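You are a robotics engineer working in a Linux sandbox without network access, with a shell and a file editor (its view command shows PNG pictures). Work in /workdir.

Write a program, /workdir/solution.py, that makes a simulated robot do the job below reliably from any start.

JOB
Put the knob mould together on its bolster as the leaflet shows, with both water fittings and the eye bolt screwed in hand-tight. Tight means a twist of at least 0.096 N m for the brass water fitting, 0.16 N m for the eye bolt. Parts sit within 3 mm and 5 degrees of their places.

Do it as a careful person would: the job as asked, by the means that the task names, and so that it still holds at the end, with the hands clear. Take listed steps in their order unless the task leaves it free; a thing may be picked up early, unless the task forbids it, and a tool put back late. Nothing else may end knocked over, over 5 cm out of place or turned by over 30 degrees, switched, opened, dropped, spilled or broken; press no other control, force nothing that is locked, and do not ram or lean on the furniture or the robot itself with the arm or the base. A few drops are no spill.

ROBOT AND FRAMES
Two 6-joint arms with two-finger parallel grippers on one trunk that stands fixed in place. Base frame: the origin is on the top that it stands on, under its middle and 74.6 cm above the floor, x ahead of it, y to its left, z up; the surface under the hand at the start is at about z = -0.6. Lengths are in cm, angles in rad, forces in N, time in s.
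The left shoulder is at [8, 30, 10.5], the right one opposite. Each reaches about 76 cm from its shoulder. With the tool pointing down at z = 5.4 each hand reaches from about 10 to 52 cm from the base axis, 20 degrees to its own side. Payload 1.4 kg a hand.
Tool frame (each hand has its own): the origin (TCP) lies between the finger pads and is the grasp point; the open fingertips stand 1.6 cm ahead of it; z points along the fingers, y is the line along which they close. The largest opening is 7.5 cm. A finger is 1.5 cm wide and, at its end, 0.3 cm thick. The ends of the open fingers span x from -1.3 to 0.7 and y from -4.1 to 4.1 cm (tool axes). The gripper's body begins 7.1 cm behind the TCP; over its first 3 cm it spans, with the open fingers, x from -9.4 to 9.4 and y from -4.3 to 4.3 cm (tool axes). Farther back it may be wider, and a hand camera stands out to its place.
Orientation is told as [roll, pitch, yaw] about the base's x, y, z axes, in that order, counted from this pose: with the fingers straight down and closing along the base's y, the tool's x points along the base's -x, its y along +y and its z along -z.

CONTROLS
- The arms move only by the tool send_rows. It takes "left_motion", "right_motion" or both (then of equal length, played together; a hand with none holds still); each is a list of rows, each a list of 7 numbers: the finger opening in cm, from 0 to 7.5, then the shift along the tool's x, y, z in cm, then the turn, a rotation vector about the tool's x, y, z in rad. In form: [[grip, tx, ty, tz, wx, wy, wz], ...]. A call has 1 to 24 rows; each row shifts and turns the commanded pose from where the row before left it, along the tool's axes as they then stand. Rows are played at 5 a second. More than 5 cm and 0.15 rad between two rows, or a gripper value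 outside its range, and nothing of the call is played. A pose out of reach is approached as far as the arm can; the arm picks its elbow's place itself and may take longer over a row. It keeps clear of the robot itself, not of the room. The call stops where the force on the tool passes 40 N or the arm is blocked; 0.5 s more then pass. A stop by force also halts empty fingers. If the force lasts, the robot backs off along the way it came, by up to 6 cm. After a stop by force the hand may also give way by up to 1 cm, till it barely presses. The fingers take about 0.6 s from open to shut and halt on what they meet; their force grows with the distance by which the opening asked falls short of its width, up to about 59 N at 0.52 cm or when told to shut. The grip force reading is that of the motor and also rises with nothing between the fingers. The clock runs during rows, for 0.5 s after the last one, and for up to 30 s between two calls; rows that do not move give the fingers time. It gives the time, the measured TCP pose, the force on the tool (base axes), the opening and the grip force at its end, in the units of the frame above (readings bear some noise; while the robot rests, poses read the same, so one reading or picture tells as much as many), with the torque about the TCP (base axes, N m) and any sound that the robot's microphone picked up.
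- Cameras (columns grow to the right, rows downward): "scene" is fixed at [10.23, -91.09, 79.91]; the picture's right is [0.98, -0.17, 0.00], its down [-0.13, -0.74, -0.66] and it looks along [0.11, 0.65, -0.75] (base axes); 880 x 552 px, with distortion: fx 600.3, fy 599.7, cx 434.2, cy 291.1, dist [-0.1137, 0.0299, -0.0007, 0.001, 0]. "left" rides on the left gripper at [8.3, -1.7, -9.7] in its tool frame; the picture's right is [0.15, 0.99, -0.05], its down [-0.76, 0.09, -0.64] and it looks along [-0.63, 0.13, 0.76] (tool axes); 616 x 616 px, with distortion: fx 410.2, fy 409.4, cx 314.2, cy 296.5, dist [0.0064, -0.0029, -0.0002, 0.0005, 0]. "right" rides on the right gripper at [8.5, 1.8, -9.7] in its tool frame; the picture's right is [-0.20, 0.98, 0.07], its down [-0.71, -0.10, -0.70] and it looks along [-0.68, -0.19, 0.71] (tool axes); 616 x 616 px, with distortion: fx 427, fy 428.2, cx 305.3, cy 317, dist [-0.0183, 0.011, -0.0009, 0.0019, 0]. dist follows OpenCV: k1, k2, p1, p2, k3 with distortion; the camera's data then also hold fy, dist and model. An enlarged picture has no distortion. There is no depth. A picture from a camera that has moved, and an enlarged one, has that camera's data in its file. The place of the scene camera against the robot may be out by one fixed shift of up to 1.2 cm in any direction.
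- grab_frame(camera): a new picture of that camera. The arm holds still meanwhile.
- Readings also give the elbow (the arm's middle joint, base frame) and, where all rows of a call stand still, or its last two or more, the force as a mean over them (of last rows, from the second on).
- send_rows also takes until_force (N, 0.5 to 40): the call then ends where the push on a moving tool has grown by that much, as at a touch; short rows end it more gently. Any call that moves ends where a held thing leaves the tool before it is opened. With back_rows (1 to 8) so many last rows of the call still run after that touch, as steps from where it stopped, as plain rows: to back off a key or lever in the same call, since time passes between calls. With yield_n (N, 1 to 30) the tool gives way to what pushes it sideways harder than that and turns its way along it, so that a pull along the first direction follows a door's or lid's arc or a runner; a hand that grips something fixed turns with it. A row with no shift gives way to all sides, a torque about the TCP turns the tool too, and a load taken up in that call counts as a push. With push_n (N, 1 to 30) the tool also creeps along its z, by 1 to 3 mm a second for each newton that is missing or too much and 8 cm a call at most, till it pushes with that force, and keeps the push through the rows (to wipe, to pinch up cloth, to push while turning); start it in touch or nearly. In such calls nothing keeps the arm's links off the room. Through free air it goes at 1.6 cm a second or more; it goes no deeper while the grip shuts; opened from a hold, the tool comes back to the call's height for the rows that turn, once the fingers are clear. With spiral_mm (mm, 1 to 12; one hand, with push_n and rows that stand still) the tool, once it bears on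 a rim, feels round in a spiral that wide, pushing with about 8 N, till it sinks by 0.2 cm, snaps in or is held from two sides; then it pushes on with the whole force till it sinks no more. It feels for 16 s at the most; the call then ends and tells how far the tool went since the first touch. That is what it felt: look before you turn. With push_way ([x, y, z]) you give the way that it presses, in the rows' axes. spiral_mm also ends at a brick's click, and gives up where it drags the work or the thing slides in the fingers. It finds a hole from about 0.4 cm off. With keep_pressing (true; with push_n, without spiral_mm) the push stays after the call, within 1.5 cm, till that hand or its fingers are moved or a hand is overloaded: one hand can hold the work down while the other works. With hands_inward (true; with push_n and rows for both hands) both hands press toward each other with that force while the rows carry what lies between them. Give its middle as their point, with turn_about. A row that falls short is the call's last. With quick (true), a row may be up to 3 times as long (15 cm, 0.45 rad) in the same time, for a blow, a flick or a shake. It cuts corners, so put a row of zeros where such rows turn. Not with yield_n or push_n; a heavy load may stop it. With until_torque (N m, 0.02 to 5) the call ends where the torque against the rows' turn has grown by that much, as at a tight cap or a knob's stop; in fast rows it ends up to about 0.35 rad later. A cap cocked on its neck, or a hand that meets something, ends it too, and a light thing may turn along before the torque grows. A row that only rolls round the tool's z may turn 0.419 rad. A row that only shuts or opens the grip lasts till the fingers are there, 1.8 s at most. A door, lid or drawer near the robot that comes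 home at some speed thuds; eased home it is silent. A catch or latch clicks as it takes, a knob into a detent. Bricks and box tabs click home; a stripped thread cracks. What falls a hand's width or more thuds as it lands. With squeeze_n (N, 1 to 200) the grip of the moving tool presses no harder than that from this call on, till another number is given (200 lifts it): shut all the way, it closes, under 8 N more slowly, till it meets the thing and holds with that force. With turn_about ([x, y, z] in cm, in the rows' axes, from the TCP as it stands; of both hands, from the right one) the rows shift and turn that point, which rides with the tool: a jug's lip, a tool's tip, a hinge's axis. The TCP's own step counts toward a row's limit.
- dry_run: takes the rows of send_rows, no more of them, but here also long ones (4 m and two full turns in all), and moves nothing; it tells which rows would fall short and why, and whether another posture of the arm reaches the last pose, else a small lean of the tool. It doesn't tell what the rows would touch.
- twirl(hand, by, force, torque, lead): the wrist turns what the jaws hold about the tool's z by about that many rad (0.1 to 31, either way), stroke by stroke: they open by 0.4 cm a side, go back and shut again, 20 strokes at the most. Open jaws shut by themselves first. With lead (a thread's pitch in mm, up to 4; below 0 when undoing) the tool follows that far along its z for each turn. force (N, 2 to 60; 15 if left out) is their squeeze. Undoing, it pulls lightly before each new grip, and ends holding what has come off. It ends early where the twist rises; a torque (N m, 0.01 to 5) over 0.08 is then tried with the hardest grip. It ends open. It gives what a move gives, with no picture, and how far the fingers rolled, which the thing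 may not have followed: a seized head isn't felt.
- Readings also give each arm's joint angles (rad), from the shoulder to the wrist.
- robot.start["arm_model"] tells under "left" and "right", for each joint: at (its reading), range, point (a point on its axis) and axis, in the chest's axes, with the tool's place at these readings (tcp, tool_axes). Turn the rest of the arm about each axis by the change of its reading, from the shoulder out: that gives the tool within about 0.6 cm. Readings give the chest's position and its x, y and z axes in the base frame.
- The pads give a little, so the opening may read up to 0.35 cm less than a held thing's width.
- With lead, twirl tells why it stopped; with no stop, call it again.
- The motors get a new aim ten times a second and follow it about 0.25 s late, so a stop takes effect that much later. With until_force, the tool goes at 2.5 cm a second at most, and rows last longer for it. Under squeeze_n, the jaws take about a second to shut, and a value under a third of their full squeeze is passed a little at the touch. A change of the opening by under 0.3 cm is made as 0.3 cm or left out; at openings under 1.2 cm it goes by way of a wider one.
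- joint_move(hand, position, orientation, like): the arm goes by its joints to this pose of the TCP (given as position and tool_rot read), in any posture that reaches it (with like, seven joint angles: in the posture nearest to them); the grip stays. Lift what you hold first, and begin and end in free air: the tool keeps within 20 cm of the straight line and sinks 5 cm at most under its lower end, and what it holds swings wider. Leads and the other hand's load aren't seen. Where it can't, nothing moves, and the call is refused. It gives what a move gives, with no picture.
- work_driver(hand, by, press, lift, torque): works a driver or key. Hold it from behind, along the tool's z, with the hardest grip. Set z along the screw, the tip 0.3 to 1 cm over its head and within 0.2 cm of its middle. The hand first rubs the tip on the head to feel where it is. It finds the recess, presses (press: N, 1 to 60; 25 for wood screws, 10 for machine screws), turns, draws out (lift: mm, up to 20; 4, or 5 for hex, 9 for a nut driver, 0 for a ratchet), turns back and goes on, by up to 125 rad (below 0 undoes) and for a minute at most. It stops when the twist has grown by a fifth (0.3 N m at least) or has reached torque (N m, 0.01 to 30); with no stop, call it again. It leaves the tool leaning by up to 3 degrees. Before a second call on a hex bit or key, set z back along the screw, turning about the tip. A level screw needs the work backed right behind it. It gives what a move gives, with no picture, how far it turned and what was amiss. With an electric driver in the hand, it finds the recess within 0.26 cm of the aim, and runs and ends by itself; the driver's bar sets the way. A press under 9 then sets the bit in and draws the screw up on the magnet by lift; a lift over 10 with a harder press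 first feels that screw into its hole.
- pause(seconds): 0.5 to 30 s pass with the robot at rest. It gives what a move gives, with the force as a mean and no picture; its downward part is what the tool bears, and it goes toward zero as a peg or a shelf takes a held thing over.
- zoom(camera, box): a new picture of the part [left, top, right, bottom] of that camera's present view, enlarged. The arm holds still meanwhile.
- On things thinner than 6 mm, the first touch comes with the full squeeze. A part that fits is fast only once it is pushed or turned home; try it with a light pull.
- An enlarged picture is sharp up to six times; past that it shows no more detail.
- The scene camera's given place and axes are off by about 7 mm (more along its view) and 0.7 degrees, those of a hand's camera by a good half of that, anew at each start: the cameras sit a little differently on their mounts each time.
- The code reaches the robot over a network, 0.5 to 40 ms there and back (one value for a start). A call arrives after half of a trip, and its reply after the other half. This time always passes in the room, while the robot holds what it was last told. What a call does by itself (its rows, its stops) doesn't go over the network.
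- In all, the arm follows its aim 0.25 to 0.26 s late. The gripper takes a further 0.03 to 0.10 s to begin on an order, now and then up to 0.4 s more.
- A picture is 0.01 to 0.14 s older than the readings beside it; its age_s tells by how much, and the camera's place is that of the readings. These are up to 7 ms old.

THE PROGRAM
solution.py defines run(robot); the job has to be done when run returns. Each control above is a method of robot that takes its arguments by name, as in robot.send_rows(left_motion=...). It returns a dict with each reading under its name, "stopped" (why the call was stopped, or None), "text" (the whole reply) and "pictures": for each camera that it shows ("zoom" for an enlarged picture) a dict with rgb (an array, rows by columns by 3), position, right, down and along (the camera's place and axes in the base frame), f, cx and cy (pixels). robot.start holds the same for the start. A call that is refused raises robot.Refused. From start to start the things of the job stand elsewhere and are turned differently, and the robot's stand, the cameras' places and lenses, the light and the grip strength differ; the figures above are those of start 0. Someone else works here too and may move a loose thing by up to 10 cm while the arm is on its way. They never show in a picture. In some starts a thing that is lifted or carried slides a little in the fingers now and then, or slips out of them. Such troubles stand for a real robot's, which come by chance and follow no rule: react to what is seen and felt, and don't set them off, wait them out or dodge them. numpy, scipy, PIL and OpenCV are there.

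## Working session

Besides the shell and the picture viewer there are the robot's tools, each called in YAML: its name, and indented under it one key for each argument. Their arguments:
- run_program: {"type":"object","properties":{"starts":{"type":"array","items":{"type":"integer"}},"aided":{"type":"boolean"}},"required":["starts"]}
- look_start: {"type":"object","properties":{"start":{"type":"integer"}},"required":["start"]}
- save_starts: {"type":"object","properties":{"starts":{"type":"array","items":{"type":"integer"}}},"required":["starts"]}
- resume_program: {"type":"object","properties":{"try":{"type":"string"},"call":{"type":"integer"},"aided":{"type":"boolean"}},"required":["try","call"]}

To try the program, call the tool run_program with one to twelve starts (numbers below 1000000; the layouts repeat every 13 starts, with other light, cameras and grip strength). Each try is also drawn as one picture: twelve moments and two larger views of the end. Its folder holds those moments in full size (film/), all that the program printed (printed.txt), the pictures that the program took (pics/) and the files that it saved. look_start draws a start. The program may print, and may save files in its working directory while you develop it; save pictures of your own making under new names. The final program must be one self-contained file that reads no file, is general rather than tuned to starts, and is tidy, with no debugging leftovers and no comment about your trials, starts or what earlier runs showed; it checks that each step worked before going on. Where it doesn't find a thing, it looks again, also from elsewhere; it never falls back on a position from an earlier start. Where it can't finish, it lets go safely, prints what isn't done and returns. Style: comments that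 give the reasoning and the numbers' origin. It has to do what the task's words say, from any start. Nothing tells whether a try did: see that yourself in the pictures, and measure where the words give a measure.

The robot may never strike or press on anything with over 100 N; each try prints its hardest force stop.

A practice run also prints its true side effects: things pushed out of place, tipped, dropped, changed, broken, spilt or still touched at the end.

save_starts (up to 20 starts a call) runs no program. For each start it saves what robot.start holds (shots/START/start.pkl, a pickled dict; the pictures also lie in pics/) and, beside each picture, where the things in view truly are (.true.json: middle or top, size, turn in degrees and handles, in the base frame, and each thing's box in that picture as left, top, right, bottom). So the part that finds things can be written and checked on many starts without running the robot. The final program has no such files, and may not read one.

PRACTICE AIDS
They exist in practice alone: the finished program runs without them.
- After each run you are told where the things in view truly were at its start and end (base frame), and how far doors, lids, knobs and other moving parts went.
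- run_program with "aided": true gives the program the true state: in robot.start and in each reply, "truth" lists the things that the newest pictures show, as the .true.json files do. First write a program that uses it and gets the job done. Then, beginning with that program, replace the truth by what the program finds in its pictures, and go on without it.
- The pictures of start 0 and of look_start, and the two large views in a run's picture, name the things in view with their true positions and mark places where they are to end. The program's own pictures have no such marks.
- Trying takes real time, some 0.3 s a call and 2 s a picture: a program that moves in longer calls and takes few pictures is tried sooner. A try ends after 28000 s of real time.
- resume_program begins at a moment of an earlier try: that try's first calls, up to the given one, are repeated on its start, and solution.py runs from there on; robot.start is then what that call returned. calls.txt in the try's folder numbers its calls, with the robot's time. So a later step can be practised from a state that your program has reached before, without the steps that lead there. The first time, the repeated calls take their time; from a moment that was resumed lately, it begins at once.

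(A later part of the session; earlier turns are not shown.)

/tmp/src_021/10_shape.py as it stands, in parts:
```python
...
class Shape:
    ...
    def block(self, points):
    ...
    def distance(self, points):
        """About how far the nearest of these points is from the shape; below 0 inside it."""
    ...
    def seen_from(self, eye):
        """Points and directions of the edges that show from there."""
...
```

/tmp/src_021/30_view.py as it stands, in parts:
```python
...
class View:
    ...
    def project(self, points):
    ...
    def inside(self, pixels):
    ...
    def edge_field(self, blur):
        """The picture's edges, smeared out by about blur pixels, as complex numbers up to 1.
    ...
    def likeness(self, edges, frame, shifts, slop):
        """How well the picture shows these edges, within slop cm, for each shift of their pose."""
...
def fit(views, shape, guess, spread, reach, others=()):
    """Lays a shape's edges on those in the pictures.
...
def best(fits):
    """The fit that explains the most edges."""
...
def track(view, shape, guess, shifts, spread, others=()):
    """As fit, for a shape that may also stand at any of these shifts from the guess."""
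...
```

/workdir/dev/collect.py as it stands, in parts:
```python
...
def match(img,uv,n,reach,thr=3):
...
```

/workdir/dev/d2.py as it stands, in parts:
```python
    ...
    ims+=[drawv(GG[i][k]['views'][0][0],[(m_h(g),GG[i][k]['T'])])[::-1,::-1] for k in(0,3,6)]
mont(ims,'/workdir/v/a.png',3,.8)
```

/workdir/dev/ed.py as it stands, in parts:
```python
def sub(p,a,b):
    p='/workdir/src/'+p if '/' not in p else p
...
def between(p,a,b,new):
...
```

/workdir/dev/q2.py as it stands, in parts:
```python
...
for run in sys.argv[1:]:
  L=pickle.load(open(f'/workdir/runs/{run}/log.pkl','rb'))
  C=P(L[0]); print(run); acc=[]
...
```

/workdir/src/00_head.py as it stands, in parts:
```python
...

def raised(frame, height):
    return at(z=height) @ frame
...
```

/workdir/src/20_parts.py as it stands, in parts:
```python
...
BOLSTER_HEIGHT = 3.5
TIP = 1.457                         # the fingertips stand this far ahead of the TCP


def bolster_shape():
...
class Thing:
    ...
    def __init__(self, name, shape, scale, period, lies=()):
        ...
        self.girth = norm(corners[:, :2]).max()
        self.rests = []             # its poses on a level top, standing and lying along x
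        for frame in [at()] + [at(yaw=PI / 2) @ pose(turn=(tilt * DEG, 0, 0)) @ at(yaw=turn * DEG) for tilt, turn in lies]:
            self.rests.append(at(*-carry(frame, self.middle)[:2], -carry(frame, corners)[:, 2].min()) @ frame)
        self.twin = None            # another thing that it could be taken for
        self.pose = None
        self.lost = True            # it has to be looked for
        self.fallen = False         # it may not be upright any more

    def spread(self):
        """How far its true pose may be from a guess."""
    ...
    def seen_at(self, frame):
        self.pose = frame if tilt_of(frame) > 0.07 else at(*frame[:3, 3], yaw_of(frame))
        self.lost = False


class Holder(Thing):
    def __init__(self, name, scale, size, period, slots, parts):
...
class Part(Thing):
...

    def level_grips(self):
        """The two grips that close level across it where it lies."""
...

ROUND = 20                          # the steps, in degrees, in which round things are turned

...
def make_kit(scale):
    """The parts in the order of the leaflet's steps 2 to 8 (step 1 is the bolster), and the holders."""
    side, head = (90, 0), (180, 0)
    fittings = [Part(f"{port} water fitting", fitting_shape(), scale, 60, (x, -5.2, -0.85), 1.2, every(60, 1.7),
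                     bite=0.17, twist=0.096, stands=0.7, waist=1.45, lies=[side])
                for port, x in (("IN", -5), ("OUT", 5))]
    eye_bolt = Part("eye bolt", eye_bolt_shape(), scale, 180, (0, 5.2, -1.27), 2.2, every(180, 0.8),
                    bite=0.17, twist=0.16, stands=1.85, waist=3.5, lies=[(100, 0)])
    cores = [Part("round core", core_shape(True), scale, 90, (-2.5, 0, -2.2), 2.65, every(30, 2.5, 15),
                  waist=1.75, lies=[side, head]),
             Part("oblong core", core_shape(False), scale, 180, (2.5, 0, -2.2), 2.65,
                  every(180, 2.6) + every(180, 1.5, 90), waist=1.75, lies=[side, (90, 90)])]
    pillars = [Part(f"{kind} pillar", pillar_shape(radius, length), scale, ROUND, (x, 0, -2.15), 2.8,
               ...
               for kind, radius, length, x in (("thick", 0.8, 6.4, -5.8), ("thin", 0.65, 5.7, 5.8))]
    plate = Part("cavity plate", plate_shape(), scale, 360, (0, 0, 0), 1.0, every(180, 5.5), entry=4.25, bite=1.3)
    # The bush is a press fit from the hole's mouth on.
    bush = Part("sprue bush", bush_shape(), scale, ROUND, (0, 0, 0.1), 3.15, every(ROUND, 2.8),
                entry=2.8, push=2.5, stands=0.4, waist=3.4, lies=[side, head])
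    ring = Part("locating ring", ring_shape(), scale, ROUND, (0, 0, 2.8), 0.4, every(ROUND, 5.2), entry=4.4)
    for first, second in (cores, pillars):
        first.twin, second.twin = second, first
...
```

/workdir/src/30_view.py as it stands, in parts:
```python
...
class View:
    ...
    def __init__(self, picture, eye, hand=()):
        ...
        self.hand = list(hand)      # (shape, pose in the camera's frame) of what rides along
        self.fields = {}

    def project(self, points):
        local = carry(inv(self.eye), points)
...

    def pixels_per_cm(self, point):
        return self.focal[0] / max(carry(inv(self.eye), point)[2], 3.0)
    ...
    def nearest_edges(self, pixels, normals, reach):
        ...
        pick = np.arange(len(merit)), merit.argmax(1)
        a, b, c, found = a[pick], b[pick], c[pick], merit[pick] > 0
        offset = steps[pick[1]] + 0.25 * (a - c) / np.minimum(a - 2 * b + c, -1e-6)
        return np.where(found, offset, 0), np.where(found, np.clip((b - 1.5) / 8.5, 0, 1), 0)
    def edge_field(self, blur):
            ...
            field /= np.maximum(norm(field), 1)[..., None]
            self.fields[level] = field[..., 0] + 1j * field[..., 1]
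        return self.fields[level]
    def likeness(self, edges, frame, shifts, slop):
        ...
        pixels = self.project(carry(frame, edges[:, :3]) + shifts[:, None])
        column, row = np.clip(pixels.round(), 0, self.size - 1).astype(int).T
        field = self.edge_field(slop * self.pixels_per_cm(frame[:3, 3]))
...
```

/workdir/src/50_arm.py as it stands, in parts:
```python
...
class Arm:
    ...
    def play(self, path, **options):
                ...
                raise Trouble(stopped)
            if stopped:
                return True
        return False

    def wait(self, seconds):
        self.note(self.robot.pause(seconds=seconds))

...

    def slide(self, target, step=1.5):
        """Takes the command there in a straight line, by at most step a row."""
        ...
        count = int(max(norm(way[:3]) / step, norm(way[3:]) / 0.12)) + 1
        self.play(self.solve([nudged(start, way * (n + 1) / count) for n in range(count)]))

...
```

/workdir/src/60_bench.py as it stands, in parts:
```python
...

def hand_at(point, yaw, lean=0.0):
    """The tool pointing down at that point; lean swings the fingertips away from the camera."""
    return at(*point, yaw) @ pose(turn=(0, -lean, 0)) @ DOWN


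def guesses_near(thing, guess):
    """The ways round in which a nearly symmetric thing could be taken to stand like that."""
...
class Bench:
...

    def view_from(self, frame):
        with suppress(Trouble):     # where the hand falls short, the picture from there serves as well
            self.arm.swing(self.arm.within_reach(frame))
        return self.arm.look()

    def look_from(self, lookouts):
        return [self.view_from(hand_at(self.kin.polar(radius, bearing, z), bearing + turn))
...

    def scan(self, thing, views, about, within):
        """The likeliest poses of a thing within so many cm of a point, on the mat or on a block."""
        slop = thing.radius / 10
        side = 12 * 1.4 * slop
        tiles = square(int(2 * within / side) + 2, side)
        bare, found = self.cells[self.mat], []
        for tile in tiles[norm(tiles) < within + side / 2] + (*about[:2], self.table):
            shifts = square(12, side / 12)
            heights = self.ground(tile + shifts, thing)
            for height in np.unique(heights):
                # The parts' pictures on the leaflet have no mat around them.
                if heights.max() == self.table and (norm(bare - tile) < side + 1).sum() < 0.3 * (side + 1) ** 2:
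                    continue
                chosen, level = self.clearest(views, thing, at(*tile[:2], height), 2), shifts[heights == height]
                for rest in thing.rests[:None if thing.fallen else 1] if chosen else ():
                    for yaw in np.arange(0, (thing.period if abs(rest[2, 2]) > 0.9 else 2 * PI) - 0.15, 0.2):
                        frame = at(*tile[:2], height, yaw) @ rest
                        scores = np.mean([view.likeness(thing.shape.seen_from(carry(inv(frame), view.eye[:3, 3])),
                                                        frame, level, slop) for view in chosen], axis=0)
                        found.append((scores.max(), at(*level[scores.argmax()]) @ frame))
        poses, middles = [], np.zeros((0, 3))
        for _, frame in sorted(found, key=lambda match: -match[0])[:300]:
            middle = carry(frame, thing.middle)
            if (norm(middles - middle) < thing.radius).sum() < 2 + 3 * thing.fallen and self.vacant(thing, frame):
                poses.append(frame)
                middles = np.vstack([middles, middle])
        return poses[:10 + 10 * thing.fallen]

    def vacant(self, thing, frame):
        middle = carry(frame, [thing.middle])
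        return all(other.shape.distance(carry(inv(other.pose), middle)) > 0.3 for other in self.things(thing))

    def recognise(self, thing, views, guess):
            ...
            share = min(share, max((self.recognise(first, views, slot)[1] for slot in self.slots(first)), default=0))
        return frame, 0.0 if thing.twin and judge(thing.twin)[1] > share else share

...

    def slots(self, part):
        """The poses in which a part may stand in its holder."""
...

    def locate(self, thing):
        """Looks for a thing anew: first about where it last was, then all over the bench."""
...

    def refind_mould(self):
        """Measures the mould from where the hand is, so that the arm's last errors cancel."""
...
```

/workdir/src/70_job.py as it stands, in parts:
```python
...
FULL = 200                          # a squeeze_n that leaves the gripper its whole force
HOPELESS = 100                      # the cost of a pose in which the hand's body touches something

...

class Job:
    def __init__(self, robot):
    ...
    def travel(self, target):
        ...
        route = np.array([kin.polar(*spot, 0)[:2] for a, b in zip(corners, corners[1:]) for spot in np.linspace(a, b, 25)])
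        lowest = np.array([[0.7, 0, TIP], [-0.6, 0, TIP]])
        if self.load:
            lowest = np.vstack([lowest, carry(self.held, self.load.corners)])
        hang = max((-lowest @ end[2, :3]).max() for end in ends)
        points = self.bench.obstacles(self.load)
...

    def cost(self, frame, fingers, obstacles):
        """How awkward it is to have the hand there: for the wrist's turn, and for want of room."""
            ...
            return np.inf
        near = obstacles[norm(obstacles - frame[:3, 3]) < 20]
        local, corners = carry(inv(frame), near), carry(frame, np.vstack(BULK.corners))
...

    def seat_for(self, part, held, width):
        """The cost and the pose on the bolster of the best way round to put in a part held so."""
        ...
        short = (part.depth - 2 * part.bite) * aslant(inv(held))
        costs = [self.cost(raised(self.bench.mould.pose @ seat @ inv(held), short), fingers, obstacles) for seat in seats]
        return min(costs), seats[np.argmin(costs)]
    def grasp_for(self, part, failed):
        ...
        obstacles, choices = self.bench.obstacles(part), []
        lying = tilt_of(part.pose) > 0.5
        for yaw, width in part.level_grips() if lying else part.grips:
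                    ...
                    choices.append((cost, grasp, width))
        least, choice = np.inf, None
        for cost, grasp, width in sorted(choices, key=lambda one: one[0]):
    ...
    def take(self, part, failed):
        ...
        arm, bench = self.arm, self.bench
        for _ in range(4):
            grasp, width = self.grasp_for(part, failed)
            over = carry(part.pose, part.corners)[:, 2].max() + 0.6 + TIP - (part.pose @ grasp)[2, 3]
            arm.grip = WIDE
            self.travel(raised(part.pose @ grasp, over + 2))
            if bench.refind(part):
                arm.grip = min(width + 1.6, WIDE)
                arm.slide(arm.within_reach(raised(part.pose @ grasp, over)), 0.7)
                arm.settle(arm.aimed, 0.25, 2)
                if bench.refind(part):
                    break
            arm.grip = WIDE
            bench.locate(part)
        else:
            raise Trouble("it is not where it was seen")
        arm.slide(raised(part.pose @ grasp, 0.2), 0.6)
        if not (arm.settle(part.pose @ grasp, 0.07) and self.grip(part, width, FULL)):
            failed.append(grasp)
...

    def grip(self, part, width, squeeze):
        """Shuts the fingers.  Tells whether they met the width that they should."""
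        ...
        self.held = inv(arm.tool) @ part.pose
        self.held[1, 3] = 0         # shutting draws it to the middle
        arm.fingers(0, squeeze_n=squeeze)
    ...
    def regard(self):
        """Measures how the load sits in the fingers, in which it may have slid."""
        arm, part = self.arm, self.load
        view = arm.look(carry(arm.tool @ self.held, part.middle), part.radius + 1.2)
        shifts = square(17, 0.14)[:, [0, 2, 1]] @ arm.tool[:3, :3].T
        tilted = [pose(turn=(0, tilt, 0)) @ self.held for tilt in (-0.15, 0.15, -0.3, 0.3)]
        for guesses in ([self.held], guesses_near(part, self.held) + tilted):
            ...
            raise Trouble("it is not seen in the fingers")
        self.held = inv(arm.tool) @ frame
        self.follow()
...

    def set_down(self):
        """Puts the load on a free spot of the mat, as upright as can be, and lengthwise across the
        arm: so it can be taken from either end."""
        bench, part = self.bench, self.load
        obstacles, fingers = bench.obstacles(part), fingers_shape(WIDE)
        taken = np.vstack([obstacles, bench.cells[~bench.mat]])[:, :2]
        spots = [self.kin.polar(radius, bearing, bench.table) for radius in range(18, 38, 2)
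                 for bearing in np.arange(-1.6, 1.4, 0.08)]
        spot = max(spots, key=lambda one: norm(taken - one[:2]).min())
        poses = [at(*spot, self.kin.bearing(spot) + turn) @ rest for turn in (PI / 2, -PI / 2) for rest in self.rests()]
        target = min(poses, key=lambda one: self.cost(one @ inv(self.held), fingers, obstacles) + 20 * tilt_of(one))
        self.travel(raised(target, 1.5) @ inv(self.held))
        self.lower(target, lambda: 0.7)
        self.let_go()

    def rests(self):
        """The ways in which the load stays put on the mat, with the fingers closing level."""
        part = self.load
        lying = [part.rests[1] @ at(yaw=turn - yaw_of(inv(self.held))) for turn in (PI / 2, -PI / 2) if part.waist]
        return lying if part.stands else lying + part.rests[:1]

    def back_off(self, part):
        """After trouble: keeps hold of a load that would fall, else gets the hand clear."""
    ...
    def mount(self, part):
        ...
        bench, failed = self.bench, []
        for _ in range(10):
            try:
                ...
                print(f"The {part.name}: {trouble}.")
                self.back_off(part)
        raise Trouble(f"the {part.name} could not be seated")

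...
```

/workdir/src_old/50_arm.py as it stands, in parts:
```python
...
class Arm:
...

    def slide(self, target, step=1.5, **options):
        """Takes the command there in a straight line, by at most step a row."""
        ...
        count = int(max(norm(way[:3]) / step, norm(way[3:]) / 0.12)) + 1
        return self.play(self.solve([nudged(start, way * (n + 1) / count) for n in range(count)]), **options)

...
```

```bash
cd /workdir/dev; cat > g0.py <<'E'
from lib import *
class Fake:
    def __init__(s,st): s.start=st
def dec(d): return dict(d,pictures={c:dict(p,rgb=cv2.imdecode(p['rgb'],1)) for c,p in d['pictures'].items()})
def setup(run,L,call):
    d=pickle.load(open(f'/workdir/runs/{run}/s%04d.pkl'%call,'rb'))
    a=Arm(Fake(dec(L[0]))); b=Bench(a)
    a.kin.errors=d['errors']; a.mount=d['mount']; b.scale=d['scale']; b.table=d['table']; b.cells[:,2]=b.table
    b.mould=Thing('bolster',bolster_shape(),b.scale,360); b.mould.pose=d['mould'][0]; b.mould.shape.__dict__.update(d['mould'][1]); b.mat,b.covered,b.strangers=d['mat'],d['covered'],d['strangers']
    b.parts,b.holders=make_kit(b.scale)
    for p,q in zip(b.parts,d['parts']): p.pose,p.done=q
    for h,q in zip(b.holders,d['holders']): h.pose=q
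    for t in b.parts+b.holders+[b.mould]: t.lost=False
    return b
def view_at(b,L,n):
    a=b.arm; k=n
    while 'right_position' not in L[k]: k-=1
    a.note(L[k]); a.robot.grab_frame=lambda **kw:dec(L[n]); return a.look()
def views(b,L,a,e): return [view_at(b,L,n) for n in range(a,e+1) if L[n]['call']=='grab_frame']
E
cat > g1.py <<'E'
from g0 import *
run='025_start9'; L=pickle.load(open(f'/workdir/runs/{run}/log.pkl','rb'))
b=setup(run,L,35); old=views(b,L,1,18); ims=[]
def change(v,o,cells):
    pts=cells[v.inside(v.project(cells))&o.inside(o.project(cells))&(norm(cells-v.eye[:3,3])<45)]
    H=cv2.findHomography(o.project(pts),v.project(pts))[0]
    was=cv2.GaussianBlur(cv2.warpPerspective(o.image,H,tuple(v.size),borderMode=cv2.BORDER_REPLICATE),(0,0),1); now=cv2.GaussianBlur(v.image,(0,0),1)
    g=np.median((now+5)/(was+5),axis=(0,1)); was=was*g.astype(np.float32)
    k=np.ones((5,5)); d=np.maximum(now-cv2.dilate(was,k),cv2.erode(was,k)-now).max(-1)
    print(gap(o.eye,v.eye),g,np.percentile(d,[50,90,95]))
    return d
for a,e,ks in((135,150,(3,4,5)),(1267,1282,(3,4,5))):
    new=views(b,L,a,e)
    for k in ks:
        d=change(new[k],old[k],b.cells); im=np.clip(new[k].image[:,:,::-1]*1.2,0,255).astype(np.uint8)
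        m=(d>7).astype(np.uint8); im[(cv2.dilate(m,np.ones((3,3)))>m)]=(255,0,255); ims.append(im[::-1,::-1])
mont(ims,'/workdir/v/a.png',3,.8)
E
python g1.py
```

```text
[ 1.477  0.479  0.091 -0.005 -0.003 -0.064] [1.062 1.057 1.058] [ 0.726  9.102 26.938]
[ 1.164  1.122  0.019  0.007 -0.004 -0.055] [1.045 1.042 1.042] [ 1.419 10.438 24.817]
[ 0.499  0.943  0.068  0.018  0.006 -0.053] [1.02  1.019 1.019] [ 0.978 11.875 32.008]
[ 1.4    0.675  0.275 -0.019 -0.01  -0.058] [0.995 0.993 0.994] [ 1.008 12.089 33.488]
[ 0.938  1.025  0.13  -0.005 -0.006 -0.051] [0.95 0.95 0.95] [ 1.12  12.927 37.197]
[ 0.316  1.034 -0.033  0.007  0.002 -0.056] [0.92  0.92  0.919] [ 1.741 24.004 46.146]
```

View /workdir/v/a.png

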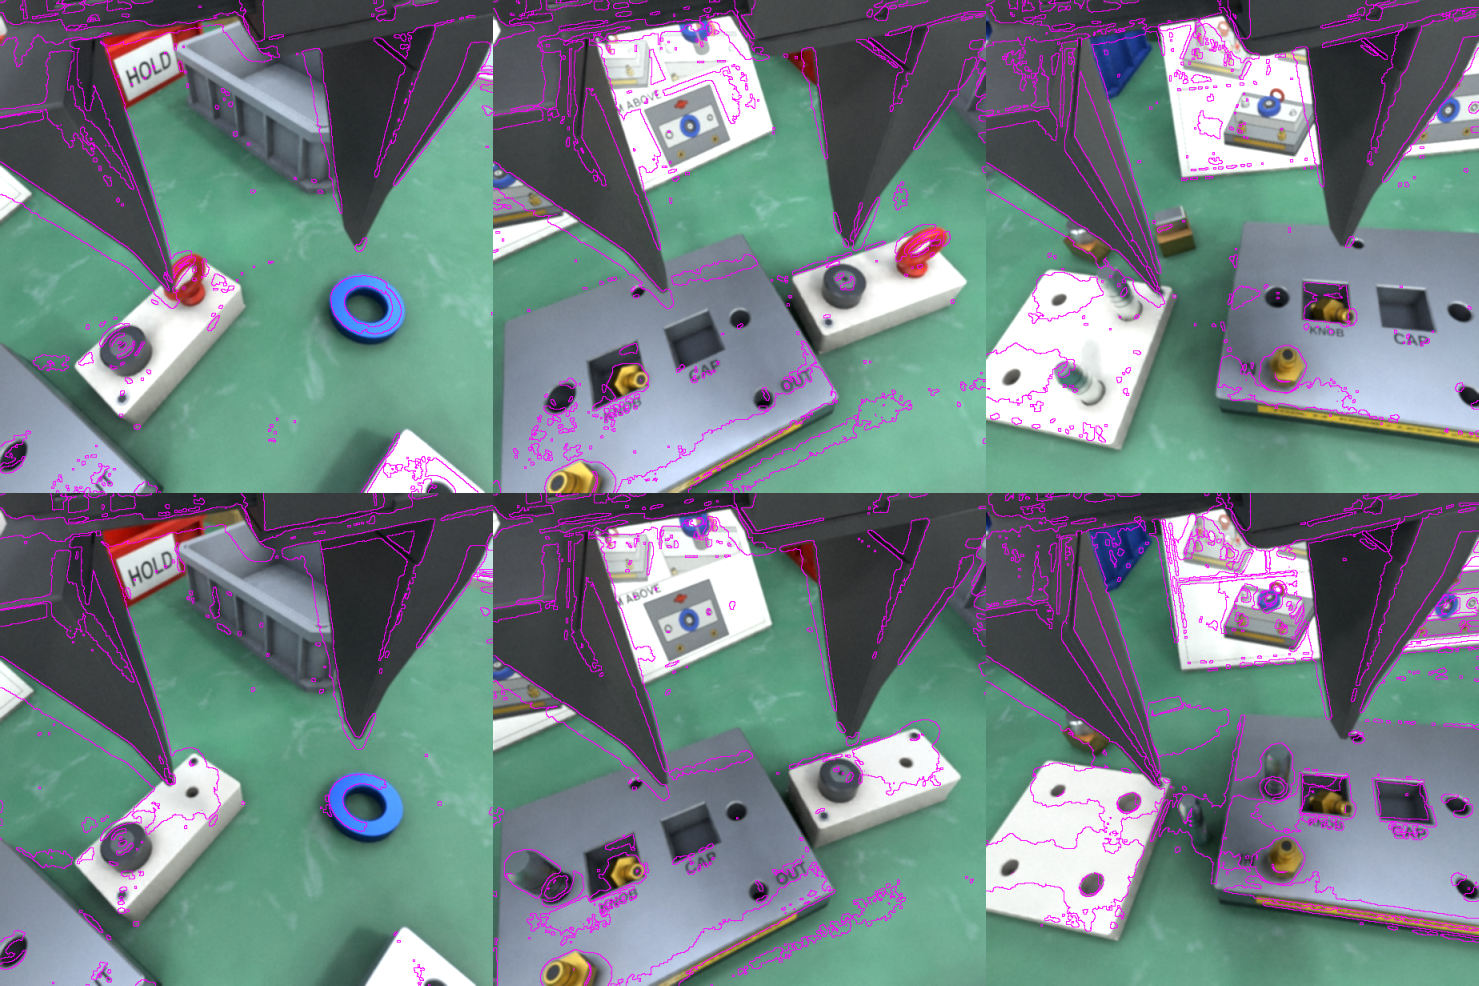

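```bash
cd /workdir/dev; cat > g1.py <<'E'
from g0 import *
run='025_start9'; L=pickle.load(open(f'/workdir/runs/{run}/log.pkl','rb'))
b=setup(run,L,35); old=views(b,L,135,150); ims=[]
def change(v,o,cells):
    pts=cells[v.inside(v.project(cells))&o.inside(o.project(cells))&(norm(cells-v.eye[:3,3])<45)]
    H=cv2.findHomography(o.project(pts),v.project(pts))[0]
    f=o.edge_field(2); was=cv2.warpPerspective(np.dstack([f.real,f.imag]),H,tuple(v.size))@(1,1j)
    print(gap(o.eye,v.eye))
    now=v.edge_field(2)
    return abs(now)*(abs(now-was)>0.8*abs(now))
for a,e,ks in((445,460,(2,3,4)),(1267,1282,(4,5,6))):
    new=views(b,L,a,e)
    for k in ks:
        d=change(new[k],old[k],b.cells+(0,0,2)); im=np.clip(new[k].image[:,:,::-1]*1.2,0,255).astype(np.uint8)
        m=cv2.dilate((d>.45).astype(np.uint8),np.ones((7,7))); im[(cv2.dilate(m,np.ones((3,3)))>m)]=(255,0,255); ims.append(im[::-1,::-1])
mont(ims,'/workdir/v/a.png',3,.7)
E
python g1.py
```

```text
[ 0.113 -0.713  0.279  0.     0.001  0.038]
[ 0.056 -0.563  0.221 -0.     0.002  0.039]
[-0.204 -0.507  0.269  0.     0.008  0.038]
[-0.226 -0.097  0.11  -0.012 -0.001  0.004]
[-0.183  0.09  -0.101 -0.012 -0.003 -0.003]
[-0.199 -0.048 -0.07  -0.012 -0.006  0.001]
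```

View /workdir/v/a.png

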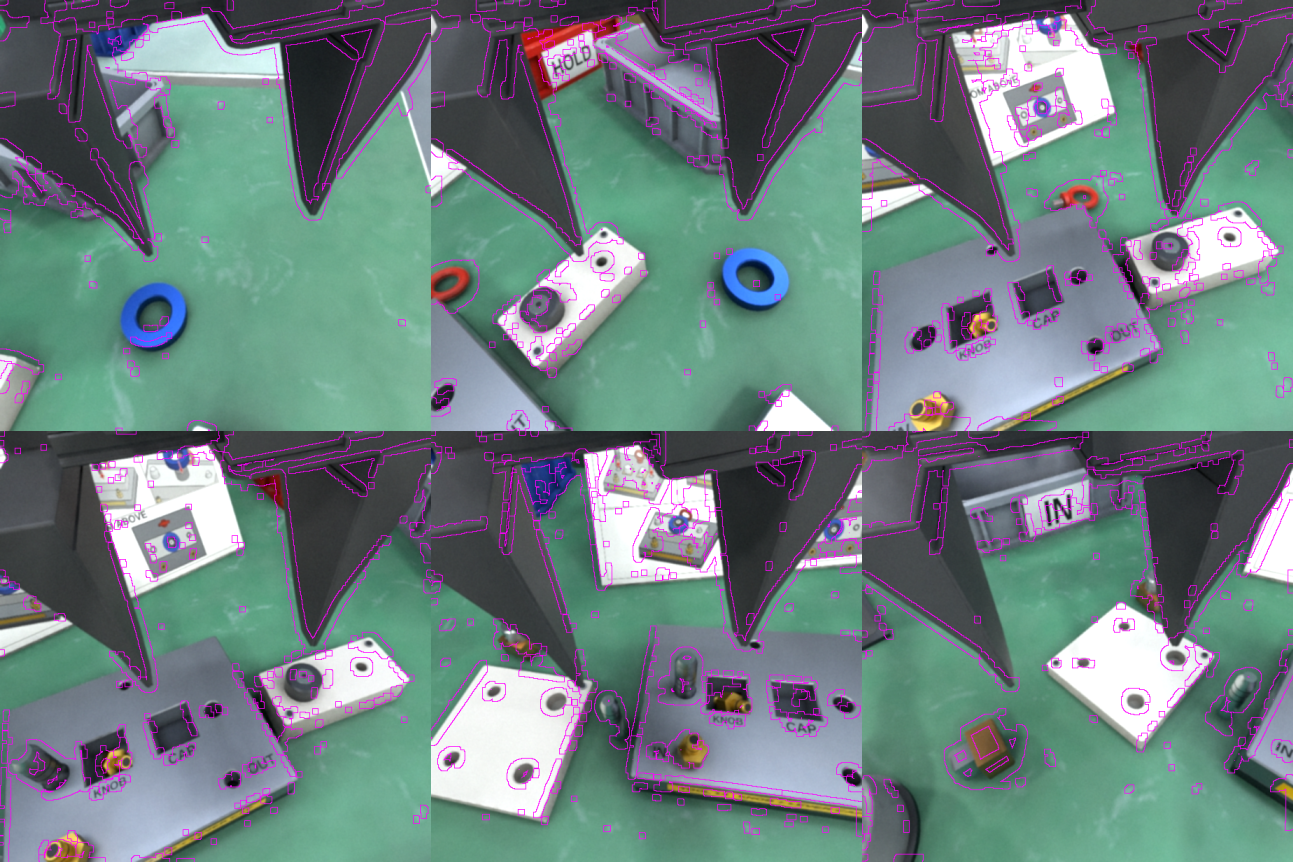

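```bash
cd /workdir/dev; cat > g1.py <<'E'
from g0 import *
run='025_start9'; L=pickle.load(open(f'/workdir/runs/{run}/log.pkl','rb'))
b=setup(run,L,35); old=views(b,L,135,150); ims=[]
def change(v,o,cells):
    g=[cv2.createCLAHE(2).apply(x.image.mean(-1).astype(np.uint8)) for x in(v,o)]
    flow=cv2.DISOpticalFlow_create(cv2.DISOPTICAL_FLOW_PRESET_MEDIUM).calc(*g,None)
    grid=np.indices(v.size,np.float32).T
    was=cv2.remap(o.image,grid+flow,None,cv2.INTER_LINEAR,borderMode=cv2.BORDER_REPLICATE)
    now,was=[np.log(cv2.GaussianBlur(x,(0,0),1)+20) for x in(v.image,was)]
    was+=np.median(now-was)
    k=np.ones((3,3)); d=np.maximum(now-cv2.dilate(was,k),cv2.erode(was,k)-now).max(-1)
    return d
for a,e,ks in((445,460,(3,4)),(1267,1282,(5,6)),(1597,1612,(3,4))):
    new=views(b,L,a,e)
    for k in ks:
        d=change(new[k],old[k],b.cells+(0,0,2)); im=np.clip(new[k].image[:,:,::-1]*1.2,0,255).astype(np.uint8)
        m=cv2.dilate(cv2.erode((d>.15).astype(np.uint8),np.ones((3,3))),np.ones((13,13))); im[(cv2.dilate(m,np.ones((3,3)))>m)]=(255,0,255); ims.append(im[::-1,::-1])
mont(ims,'/workdir/v/a.png',3,.7)
E
python g1.py
```

```text
(no output)
```

View /workdir/v/a.png

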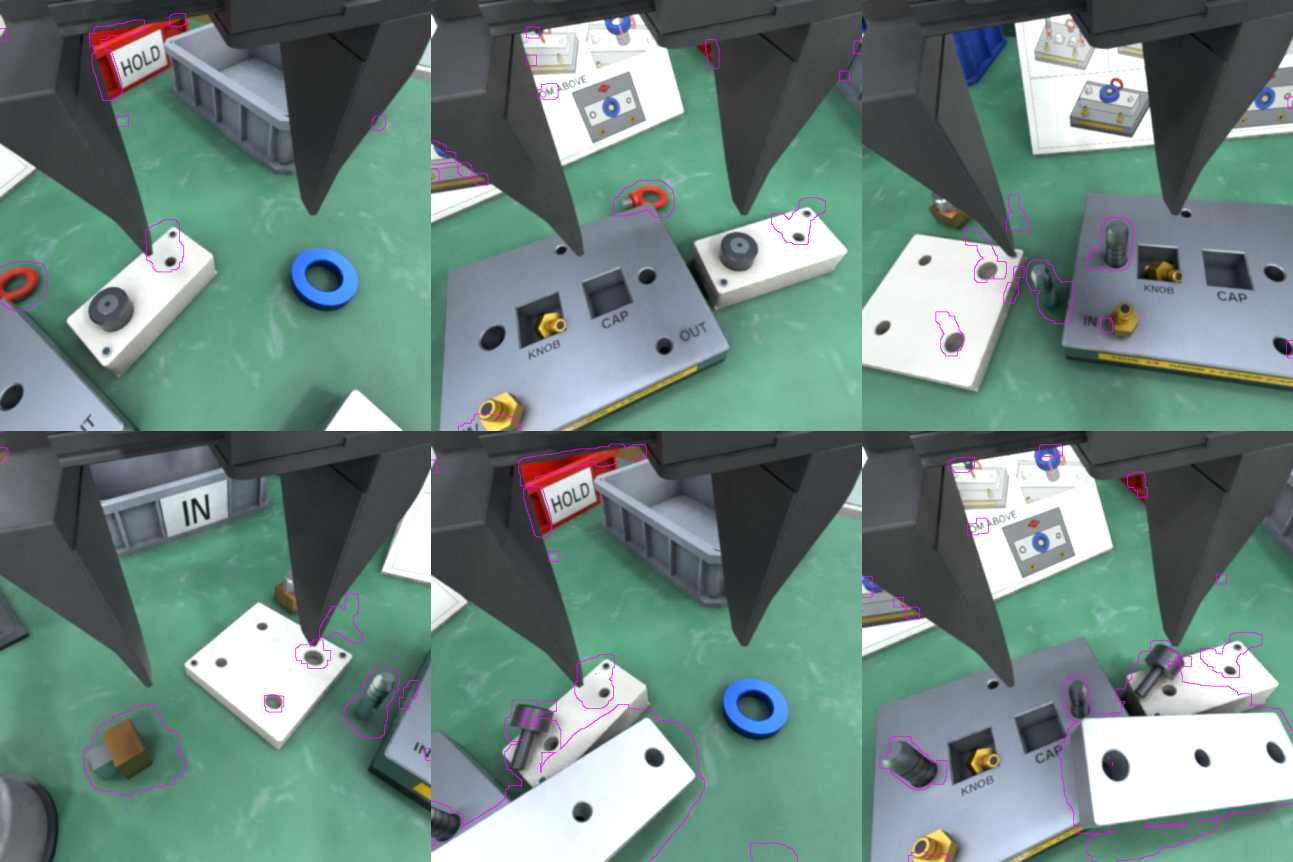

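```bash
cd /workdir; cp -r src /tmp/src_025; cat > /tmp/e.py <<'E'
import sys; sys.path.insert(0,'dev')
from ed import *
# ---- view
sub('30_view.py','''        self.fields = {}

''','''        self.fresh = np.ones(self.image.shape[:2], np.uint8)    # 1 where its edges count
        self.fields = {}

''')
sub('30_view.py','''    def pixels_per_cm(''','''    def sample(self, layer, pixels):
        column, row = np.moveaxis(np.clip(pixels.round(), 0, self.size - 1).astype(int), -1, 0)
        return layer[row, column]

    def pixels_per_cm(''')
sub('30_view.py','''a[pick], b[pick], c[pick], merit[pick] > 0
''','''a[pick], b[pick], c[pick], merit[pick] * self.sample(self.fresh, pixels) > 0
''')
sub('30_view.py','''self.fields[level] = field[..., 0] + 1j * field[..., 1]''','''self.fields[level] = (field[..., 0] + 1j * field[..., 1]) * self.fresh''')
between('30_view.py','''        column, row = np.clip(pixels.round(), 0, self.size - 1).astype(int).T''','TINY = ','''        field = self.sample(self.edge_field(slop * self.pixels_per_cm(frame[:3, 3])), pixels)
        return ((field * normals ** 2).real * self.inside(pixels)).sum(1) / max(len(edges), 1)

    def on_mat(self, points):
        """Which points show the green of the bench's mat, under any of the cameras' colour casts."""
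        red, green, blue = self.sample(self.image, self.project(points)).T
        return (green > 1.2 * red) & (green > 0.95 * blue)

    def compare(self, old, spared):
        """Lets only those edges count that lie where the picture differs from an old one from the
        same place, or within the outline of the spared points."""
        greys = [cv2.createCLAHE(2).apply(view.image.mean(-1).astype(np.uint8)) for view in (self, old)]
        flow = cv2.DISOpticalFlow_create(cv2.DISOPTICAL_FLOW_PRESET_MEDIUM).calc(*greys, None)
        was = cv2.remap(old.image, np.indices(self.size, np.float32).T + flow, None, cv2.INTER_LINEAR,
                        borderMode=cv2.BORDER_REPLICATE)
        now, was = (np.log(cv2.GaussianBlur(image, (0, 0), 1) + 20) for image in (self.image, was))
        was += np.median(now - was)     # the exposure wanders
        small = np.ones((3, 3))
        changed = np.maximum(now - cv2.dilate(was, small), cv2.erode(was, small) - now).max(-1) > 0.13
        self.fresh = cv2.dilate(cv2.erode(changed.astype(np.uint8), small), np.ones((17, 17)))
        cv2.fillConvexPoly(self.fresh, cv2.convexHull(self.project(spared).astype(np.int32)), 1)


''')
# ---- arm
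sub('50_arm.py','''            if stopped:
                return True
        return False
''','''            if stopped:
                return True
            if self.grip and len(piece) > 5:    # the sum of the rows drifts off the command; a free move shows it
                self.aim = 0.75 * self.aim + 0.25 * self.joints
        return False
''')
sub('50_arm.py','def slide(self, target, step=1.5):','def slide(self, target, step=1.5, **options):')
sub('50_arm.py','for n in range(count)]))','for n in range(count)]), **options)')
# ---- parts
between('20_parts.py','''        self.rests = []''','''        self.twin = None''','''        self.rests = [self.resting(tilt, turn) for tilt, turn in [(0, 0), *lies]]
''')
sub('20_parts.py','''        self.pose = None
''','''        self.home = None            # where it was seen first
        self.pose = None
''')
sub('20_parts.py','''    def spread(self):''','''    def resting(self, tilt, turn):
        """Its pose on a level top, with its middle over the origin, tilted towards x."""
        frame = at(yaw=PI / 2) @ pose(turn=(tilt * DEG, 0, 0)) @ at(yaw=turn * DEG)
        return at(*-carry(frame, self.middle)[:2], -carry(frame, self.corners)[:, 2].min()) @ frame

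    def spread(self):''')
sub('20_parts.py','''        self.lost = False


class Holder''','''        self.home = self.pose if self.home is None else self.home
        self.lost = False


class Holder''')
between('20_parts.py','    def level_grips(self):','ROUND = 20','''    def grasps(self):
        """The ways to take it as it stands or lies: the tool's pose in its frame, and the width."""
        if tilt_of(self.pose) < 0.5 or not self.waist:
            for yaw, width in self.grips:
                for lean in np.arange(0, 0.61, 0.1):
                    yield hand_at((0, 0, self.tips + 0.67 * np.sin(lean)), yaw, lean) @ at(z=-TIP), width
            return
        up = self.pose[2, :3]
        yaw = np.arctan2(up[1], up[0])
        section = self.shape.edges[np.abs(self.shape.edges[:, 2] - self.waist) < 0.4, :2]
        width = np.ptp(section @ (-np.sin(yaw), np.cos(yaw)))
        across = [(hand_at((0, 0, self.waist), yaw + turn, lean), width)
                  for turn in (0, PI) for lean in np.arange(-PI, PI, 0.05)]
        # Along a wall there is room only at its ends.
        endwise = [(hand_at(self.middle, yaw, -PI / 2) @ at(yaw=turn), self.height) for turn in (-PI / 2, PI / 2)]
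        for grasp, width in across + endwise:
            grasp = grasp @ at(-0.1, 0, 0.3 - TIP)
            clear = (carry(grasp, FINGERTIPS) @ up).min() - (self.corners @ up).min()
            yield at(*up * max(0, 0.12 - clear)) @ grasp, width


''')
sub('20_parts.py','''ahead of the TCP
''','''ahead of the TCP
FINGERTIPS = np.array([[0.7, 0, TIP], [-0.55, 0, TIP]])
''')
sub('20_parts.py','''    side, head = (90, 0), (180, 0)
''','''    side, head = [(tilt, 0) for tilt in (90, 22, 45, 68, 112, 135)], [(180, 0)]      # it may lean on something
    sides = side + [(tilt, 90) for tilt, _ in side]
''')
s=open('src/20_parts.py').read()
s=s.replace('lies=[side])','lies=side)').replace('lies=[(100, 0)]','lies=[(100, 0)] + side[1:]').replace('lies=[side, head]','lies=side + head').replace('lies=[side, (90, 90)]','lies=sides')
s=s.replace('every(180, 5.5), entry=4.25, bite=1.3)','every(180, 5.5),\n                 entry=4.25, bite=1.3, lies=[(tilt, turn) for tilt in (15, 30) for turn in range(0, 360, 45)])')
s=s.replace('every(ROUND, 5.2), entry=4.4)','every(ROUND, 5.2),\n                entry=4.4, lies=side[1:3])')
open('src/20_parts.py','w').write(s)
h='''def hand_at(point, yaw, lean=0.0):
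    """The tool pointing down at that point; lean swings the fingertips away from the camera."""
    return at(*point, yaw) @ pose(turn=(0, -lean, 0)) @ DOWN


'''
sub('60_bench.py',h,''); sub('00_head.py','def raised(',h+'def raised(')
# ---- bench
between('60_bench.py','    def scan(','    def vacant(','''    def scan(self, thing, views, about, within):
        """The likeliest poses of a thing within so many cm of a point, on the mat or on a block."""
        slop = thing.radius / 10
        side = 12 * 1.4 * slop
        tiles, shifts = square(int(2 * within / side) + 2, side), square(12, side / 12)
        bare, found = self.cells[self.mat], []
        for tile in tiles[norm(tiles) < within + 0.71 * side] + (*about[:2], self.table):
            heights = self.ground(tile + 2 * shifts, thing)
            # The parts' pictures on the leaflet have no mat around them.
            if heights.max() == self.table and (norm(bare - tile) < side + 1).sum() < 0.3 * (side + 1) ** 2:
                continue
            for height in np.unique(heights) if thing.fallen else [self.table]:
                chosen = self.clearest(views, thing, at(*tile[:2], height), 2)
                middles = shifts + (*tile[:2], height + 1)
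                if not (chosen and all(view.sample(view.fresh, view.project(middles)).any() for view in chosen)):
                    continue
                for rest in thing.rests[:None if thing.fallen else 1]:
                    for yaw in np.arange(0, (thing.period if abs(rest[2, 2]) > 0.99 else 2 * PI) - 0.15, 0.2):
                        frame = at(*tile[:2], height, yaw) @ rest
                        scores = np.mean([view.likeness(thing.shape.seen_from(carry(inv(frame), view.eye[:3, 3])),
                                                        frame, shifts, slop) for view in chosen], axis=0)
                        found.append((scores.max(), at(*shifts[scores.argmax()]) @ frame))
        poses, middles = [], np.zeros((0, 3))
        for _, frame in sorted(found, key=lambda match: -match[0])[:1000]:
            middle = carry(frame, thing.middle)
            if (norm(middles - middle) < thing.radius).sum() < 2 + 6 * thing.fallen and self.vacant(thing, frame):
                poses.append(frame)
                middles = np.vstack([middles, middle])
        return poses[:10 + 14 * thing.fallen]

''')
between('60_bench.py','''        return frame, 0.0 if thing.twin and''','    def slots(','''        if thing.twin and not thing.fallen and judge(thing.twin)[1] > share:
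            return frame, 0.0
        others = [carry(part.pose, part.middle) for part in self.parts if part is not thing and not part.lost]
        return frame, share * all(norm(carry(frame, thing.middle) - other) > 0.9 for other in others)

    def candidates(self, thing, views, guesses):
        """The different places near these poses where a thing may be, the plainest first."""
        kept = []
        for frame, share in sorted((self.recognise(thing, views, guess) for guess in guesses), key=lambda one: -one[1]):
            if share > SURE / 2 and all(norm(carry(frame - other, thing.middle)) > thing.radius for other, _ in kept):
                kept.append((frame, share))
        return kept

    def search(self, thing, views, guesses):
        """Seeks a thing near these poses.  Tells whether it was found."""
        found = [frame for frame, share in self.candidates(thing, views, guesses) if share > SURE]
        thing.lost = True
        if found:
            thing.seen_at(found[0])
        return bool(found)

''')
between('60_bench.py','    def locate(','    def refind_mould(','''    def look_over(self, point, radius):
        """Three pictures from different sides of the ball about that point."""
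        bearing = np.clip(self.kin.bearing(point), -1.5, 1.2)
        over = self.kin.polar(np.clip(self.kin.radius(point), 20, 33), bearing, 13)
        return [self.view_from(hand_at(over, bearing + turn), point, radius) for turn in (-1.3, 0, 1.3)]

    def rounds(self, thing):
        """Ever new sets of pictures to seek a thing in, each with the middle and radius of the search."""
        if thing.home is not None:      # what has changed since the survey shows where it went
            views = [self.view_from(self.kin.forward(old.joints)) for old in self.views[:len(LOOKOUTS)]]
            self.chart(views)
            for view, old in zip(views, self.views):
                view.compare(old, carry(thing.home, 1.1 * thing.corners))
            yield views, self.kin.foot, REACH
            last = np.r_[thing.pose[:2, 3], self.table]
            yield self.look_over(last, 14), last, 14
        farther = [(radius + 5, bearing + 0.1, z - 2, turn) for radius, bearing, z, turn in LOOKOUTS]
        yield self.look_from(farther), self.kin.foot, REACH

    def locate(self, thing):
        """Looks for a thing anew, and then closely at the likeliest places."""
        self.arm.grip = WIDE
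        self.arm.rise(max(0, self.table + 12 - self.arm.aimed[2, 3]), 1.5)
        for views, about, within in self.rounds(thing):
            guesses = self.slots(thing) + self.scan(thing, views, about, within)
            if thing.fallen:
                guesses += [self.mould.pose @ raised(at(*thing.seat, turn), z)
                            for z in np.arange(0, thing.depth + 0.3, 0.6) for turn in np.arange(0, thing.period, PI / 6)]
            for frame, _ in self.candidates(thing, views, guesses)[:3]:
                middle = carry(frame, thing.middle)
                close = self.look_over(middle, thing.radius + 2.5)
                if self.search(thing, close, [frame] + self.scan(thing, close, middle, 1)):
                    self.chart(views)
                    return
        raise Lost(f"the {thing.name} was not found")

    # ---- looking closely

    def refind(self, part):
        """Looks closely at a part that stands about where it was."""
        view, screens = self.arm.look(carry(part.pose, part.middle), part.radius + 1.5), self.screens(part)
        frame, share, _ = best(track(view, part.shape, guess, square(15, 0.14), part.spread(), screens)
                               for guess in guesses_near(part, part.pose))
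        rival = 0
        if part.twin and not part.fallen:
            rival = best(fit([view], part.twin.shape, guess, [0.1] * 3 + part.spread()[3:], 0.2, screens)
                         for guess in guesses_near(part.twin, frame))[1]
        if share < max(SURE, rival):
            part.lost = True
            raise Trouble("it is not where it was seen")
        corners, sight = carry(frame, part.corners), frame[:3, 3] - view.eye[:3, 3]
        aloft = (corners[:, 2] - self.ground(corners, part)).min()
        if tilt_of(frame) > 0.5 and abs(aloft) < 0.7:       # what it lies on tells its distance better than its size
            frame = at(*-aloft * sight / sight[2]) @ frame
        part.seen_at(frame)

''')
sub('60_bench.py','''    def view_from(self, frame):''','''    def view_from(self, frame, around=None, radius=0.0):''')
sub('60_bench.py','''        return self.arm.look()

    def look_from''','''        return self.arm.look(around, radius)

    def look_from''')
# ---- job
sub('70_job.py','''        lowest = np.array([[0.7, 0, TIP], [-0.6, 0, TIP]])
        if self.load:
            lowest = np.vstack([lowest, carry(self.held, self.load.corners)])
''','''        lowest = np.vstack([FINGERTIPS, carry(self.held, self.load.corners)]) if self.load else FINGERTIPS
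''')
between('70_job.py','''        near = obstacles[norm(obstacles - frame''','    def seat_for(','''        near, rooms = obstacles[norm(obstacles - frame[:3, 3]) < 20], []
        for shape, points in ((BULK, near), (fingers, near[near[:, 2] > carry(frame, FINGERTIPS)[:, 2].min()])):
            corners = carry(frame, np.vstack(shape.corners))
            rooms += [shape.distance(carry(inv(frame), points)), (corners[:, 2] - self.bench.ground(corners, part)).min()]
        body, beside, below = min(rooms[:2]), rooms[2], rooms[3]
        touching = HOPELESS * (body < 0.3) + 0.6 * HOPELESS * (beside < 0.2 or below < -0.2)
        return 0.3 * joints[5] ** 2 + 3 * max(0, 1.5 - min(body, beside)) ** 2 + touching

''')
sub('70_job.py','def cost(self, frame, fingers, obstacles):','def cost(self, frame, fingers, part, obstacles):')
sub('70_job.py','''        costs = [self.cost(raised(self.bench.mould.pose @ seat @ inv(held), short), fingers, obstacles) for seat in seats]''','''        costs = [self.cost(raised(self.bench.mould.pose @ seat @ inv(held), short), fingers, part, obstacles)
                 for seat in seats]''')
between('70_job.py','''        lying = tilt_of(part.pose) > 0.5''','''        least, choice''','''        for grasp, width in part.grasps():
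            if tilt_of(part.pose @ grasp @ DOWN) < 1.1:
                cost = self.cost(part.pose @ grasp, fingers_shape(opening_for(part, width)), part, obstacles)
                cost += (20 if part.twist else 5) * tilt_of(grasp @ DOWN)
                cost += sum(10 * max(0, 1 - norm(gap(grasp, other)[3:])) for other in failed)
                choices.append((cost, grasp, width))
''')
sub('70_job.py','''class Job:''','''def opening_for(part, width):
    """How far to open the fingers round a part.  A fallen one may lie close to something."""
    return min(width + (0.9 if part.fallen else 1.6), WIDE)


class Job:''')
between('70_job.py','''        for _ in range(4):
            grasp, width''','    def grip(','''        grasp, width = self.grasp_for(part, failed)
        over = carry(part.pose, part.corners)[:, 2].max() + 0.6 + TIP - (part.pose @ grasp)[2, 3]
        arm.grip = WIDE
        self.travel(raised(part.pose @ grasp, over + 2))
        bench.refind(part)
        arm.grip = opening_for(part, width)
        arm.slide(arm.within_reach(raised(part.pose @ grasp, over)), 0.7, until_force=TOUCH)
        arm.settle(arm.aimed, 0.25, 2)
        bench.refind(part)
        failed.append(grasp)
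        arm.slide(raised(part.pose @ grasp, 0.2), 0.6, until_force=TOUCH)
        if not (arm.settle(part.pose @ grasp, 0.07) and self.grip(part, width, FULL)):
            raise Trouble("the fingers did not get hold of it")
        failed.pop()

''')
sub('70_job.py','''HOPELESS = 100''','''TOUCH = 15                          # N; the joints' friction alone changes the reading by less
HOPELESS = 100''')
sub('70_job.py','''        self.held[1, 3] = 0         # shutting''','''        self.held[1, 3] -= carry(self.held, part.middle)[1]     # shutting''')
between('70_job.py','''        tilted = [pose(turn''','''        self.held = inv(arm.tool) @ frame''','''        for most in (0, 0.3, 1.5):
            turned = [pose((0, 0, 1), (0, turn, 0)) @ at(z=-1) @ self.held for turn in np.arange(-most, most + 0.01, 0.15)]
            frame, share, _ = best(track(view, part.shape, arm.tool @ held, shifts, [0.2, 0.2, 0.2, 0.04, 0.04, 0.05])
                                   for held in turned + guesses_near(part, self.held)[1:] * (most > 0))
            if share > (SURE if most else 1.5 * SURE):
                break
        if share < 0.7 * SURE:      # the opening tells that something is there
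            raise Trouble("it is not seen in the fingers")
''')
sub('70_job.py','''        arm, part = self.arm, self.load
        view = arm.look(''','''        arm, part = self.arm, self.load
        self.follow()
        view = arm.look(''')
between('70_job.py','    def set_down(','    def back_off(','''    def set_down(self):
        """Stands the load on a free spot of the mat.  If the hand cannot lean so far, it lays it
        there lengthwise across the arm: so it can be taken from either end."""
        bench, part = self.bench, self.load
        obstacles, fingers = bench.obstacles(part), fingers_shape(WIDE)
        taken = np.vstack([obstacles, bench.cells[~bench.mat]])[:, :2]
        spots = [self.kin.polar(radius, bearing, bench.table) for radius in range(20, 34, 2)
                 for bearing in np.arange(-1.4, 1.0, 0.08)]
        spot = max(spots, key=lambda one: norm(taken - one[:2]).min())
        poses = [at(*spot, yaw) for yaw in np.arange(0, 2 * PI, 0.3)]
        if part.waist:
            down, along = -part.rests[1][2], self.held[2]
            lying = part.rests[1] @ at(yaw=np.arctan2(down[1], down[0]) - np.arctan2(along[1], along[0]))
            poses += [at(*spot, self.kin.bearing(spot) + turn) @ lying for turn in (PI / 2, -PI / 2)]
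        target = min(poses, key=lambda one: self.cost(one @ inv(self.held), fingers, part, obstacles) + 20 * tilt_of(one))
        self.travel(raised(target, 1.5) @ inv(self.held))
        self.lower(target, lambda: 0.7)
        part.fallen = True
        self.let_go()

''')
sub('70_job.py','''                self.back_off(part)
''','''                with suppress(Trouble):
                    self.back_off(part)
''')
sub('70_job.py','for _ in range(10):','for _ in range(12):')
E
python /tmp/e.py && cat src/*.py > /tmp/s.py && python -m pyflakes /tmp/s.py 2>&1 | head; python -c "import ast;ast.parse(open('/tmp/s.py').read())"
```

```text
python3.13: No module named pyflakes
```

```bash
cd /workdir; cat > /tmp/e.py <<'E'
import sys; sys.path.insert(0,'dev')
from ed import *
sub('60_bench.py','''            self.chart(views)
            for view, old''','''            for view, old''')
sub('60_bench.py','''        corners, sight = carry(frame, part.corners), frame[:3, 3] - view.eye[:3, 3]''','''        # Seen from above, what a part lies on tells its distance better than its size does.
        corners, sight = carry(frame, part.corners), unit(frame[:3, 3] - view.eye[:3, 3])''')
sub('60_bench.py','''abs(aloft) < 0.7:       # what it lies on tells its distance better than its size''','''abs(aloft) < 0.7 and sight[2] < -0.6:''')
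E
python /tmp/e.py; cd dev; cat > g2.py <<'E'
from g0 import *
import time
run='025_start9'; L=pickle.load(open(f'/workdir/runs/{run}/log.pkl','rb'))
for snap,a,e,k in((409,445,460,2),(891,1054,1069,4),(1218,1267,1282,6),(1482,1517,1532,7),(1548,1597,1612,8)):
    b=setup(run,L,snap); old=views(b,L,135,150); new=views(b,L,a,e); p=b.parts[k]; p.home=p.pose; p.lost=p.fallen=True
    for q in b.parts[:k]: q.lost=not q.done
    t0=time.time()
    for v,o in zip(new,old): v.compare(o,carry(p.home,1.1*p.corners))
    G=b.slots(p)+b.scan(p,new,b.kin.foot,REACH); t1=time.time(); C=b.candidates(p,new,G)
    T=[t for d in L[a:e+1] for t in d.get('truth') or []]; B=[t for t in T if t['name']=='mould bolster'][0]; X=b.mould.pose@inv(at(*B['centre'][:2],B['foot_top_z'][1],B['yaw']*DEG))
    t=[t for t in T if p.name.split()[0] in t['name']][-1]
    print(p.name,'%.0f+%.0fs'%(t1-t0,time.time()-t1),'true',carry(X,t['centre']),t['tilt'])
    for f,s in C[:4]: print('    ',carry(f,p.middle),round(tilt_of(f)/DEG),'%.2f'%s)
E
python g2.py
```

```text
eye bolt 24+4s true [ 45.136 -31.676   0.118] 101
     [ 43.743 -32.282   1.258] 46 0.38
     [ 40.8   -31.415   4.977] 43 0.37
     [ 43.141 -28.886   1.286] 45 0.34
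     [ 38.066 -30.101   5.121] 130 0.32
oblong core 24+3s true [10.765 -1.578  0.734] 90
     [10.208 -1.796  0.781] 90 0.40
     [ 10.879 -61.912   0.76 ] 136 0.16
thin pillar 14+3s true [ 28.513 -12.695   2.414] 0
     [28.447 -7.249  4.001] 21 0.67
     [21.606 -8.06   4.002] 27 0.38
     [ 11.332 -61.318   1.8  ] 134 0.24
cavity plate 34+6s true [ 27.945 -35.85    3.529] 20
     [ 28.216 -35.979   3.342] 20 0.43
sprue bush 33+2s true [ 35.242 -36.227   3.832] 71
     [ 33.248 -38.54    4.586] 116 0.35
     [ 33.702 -35.373   5.032] 116 0.32
     [ 10.906 -61.162   1.892] 25 0.30
     [ 28.048 -30.26    5.332] 21 0.17
```

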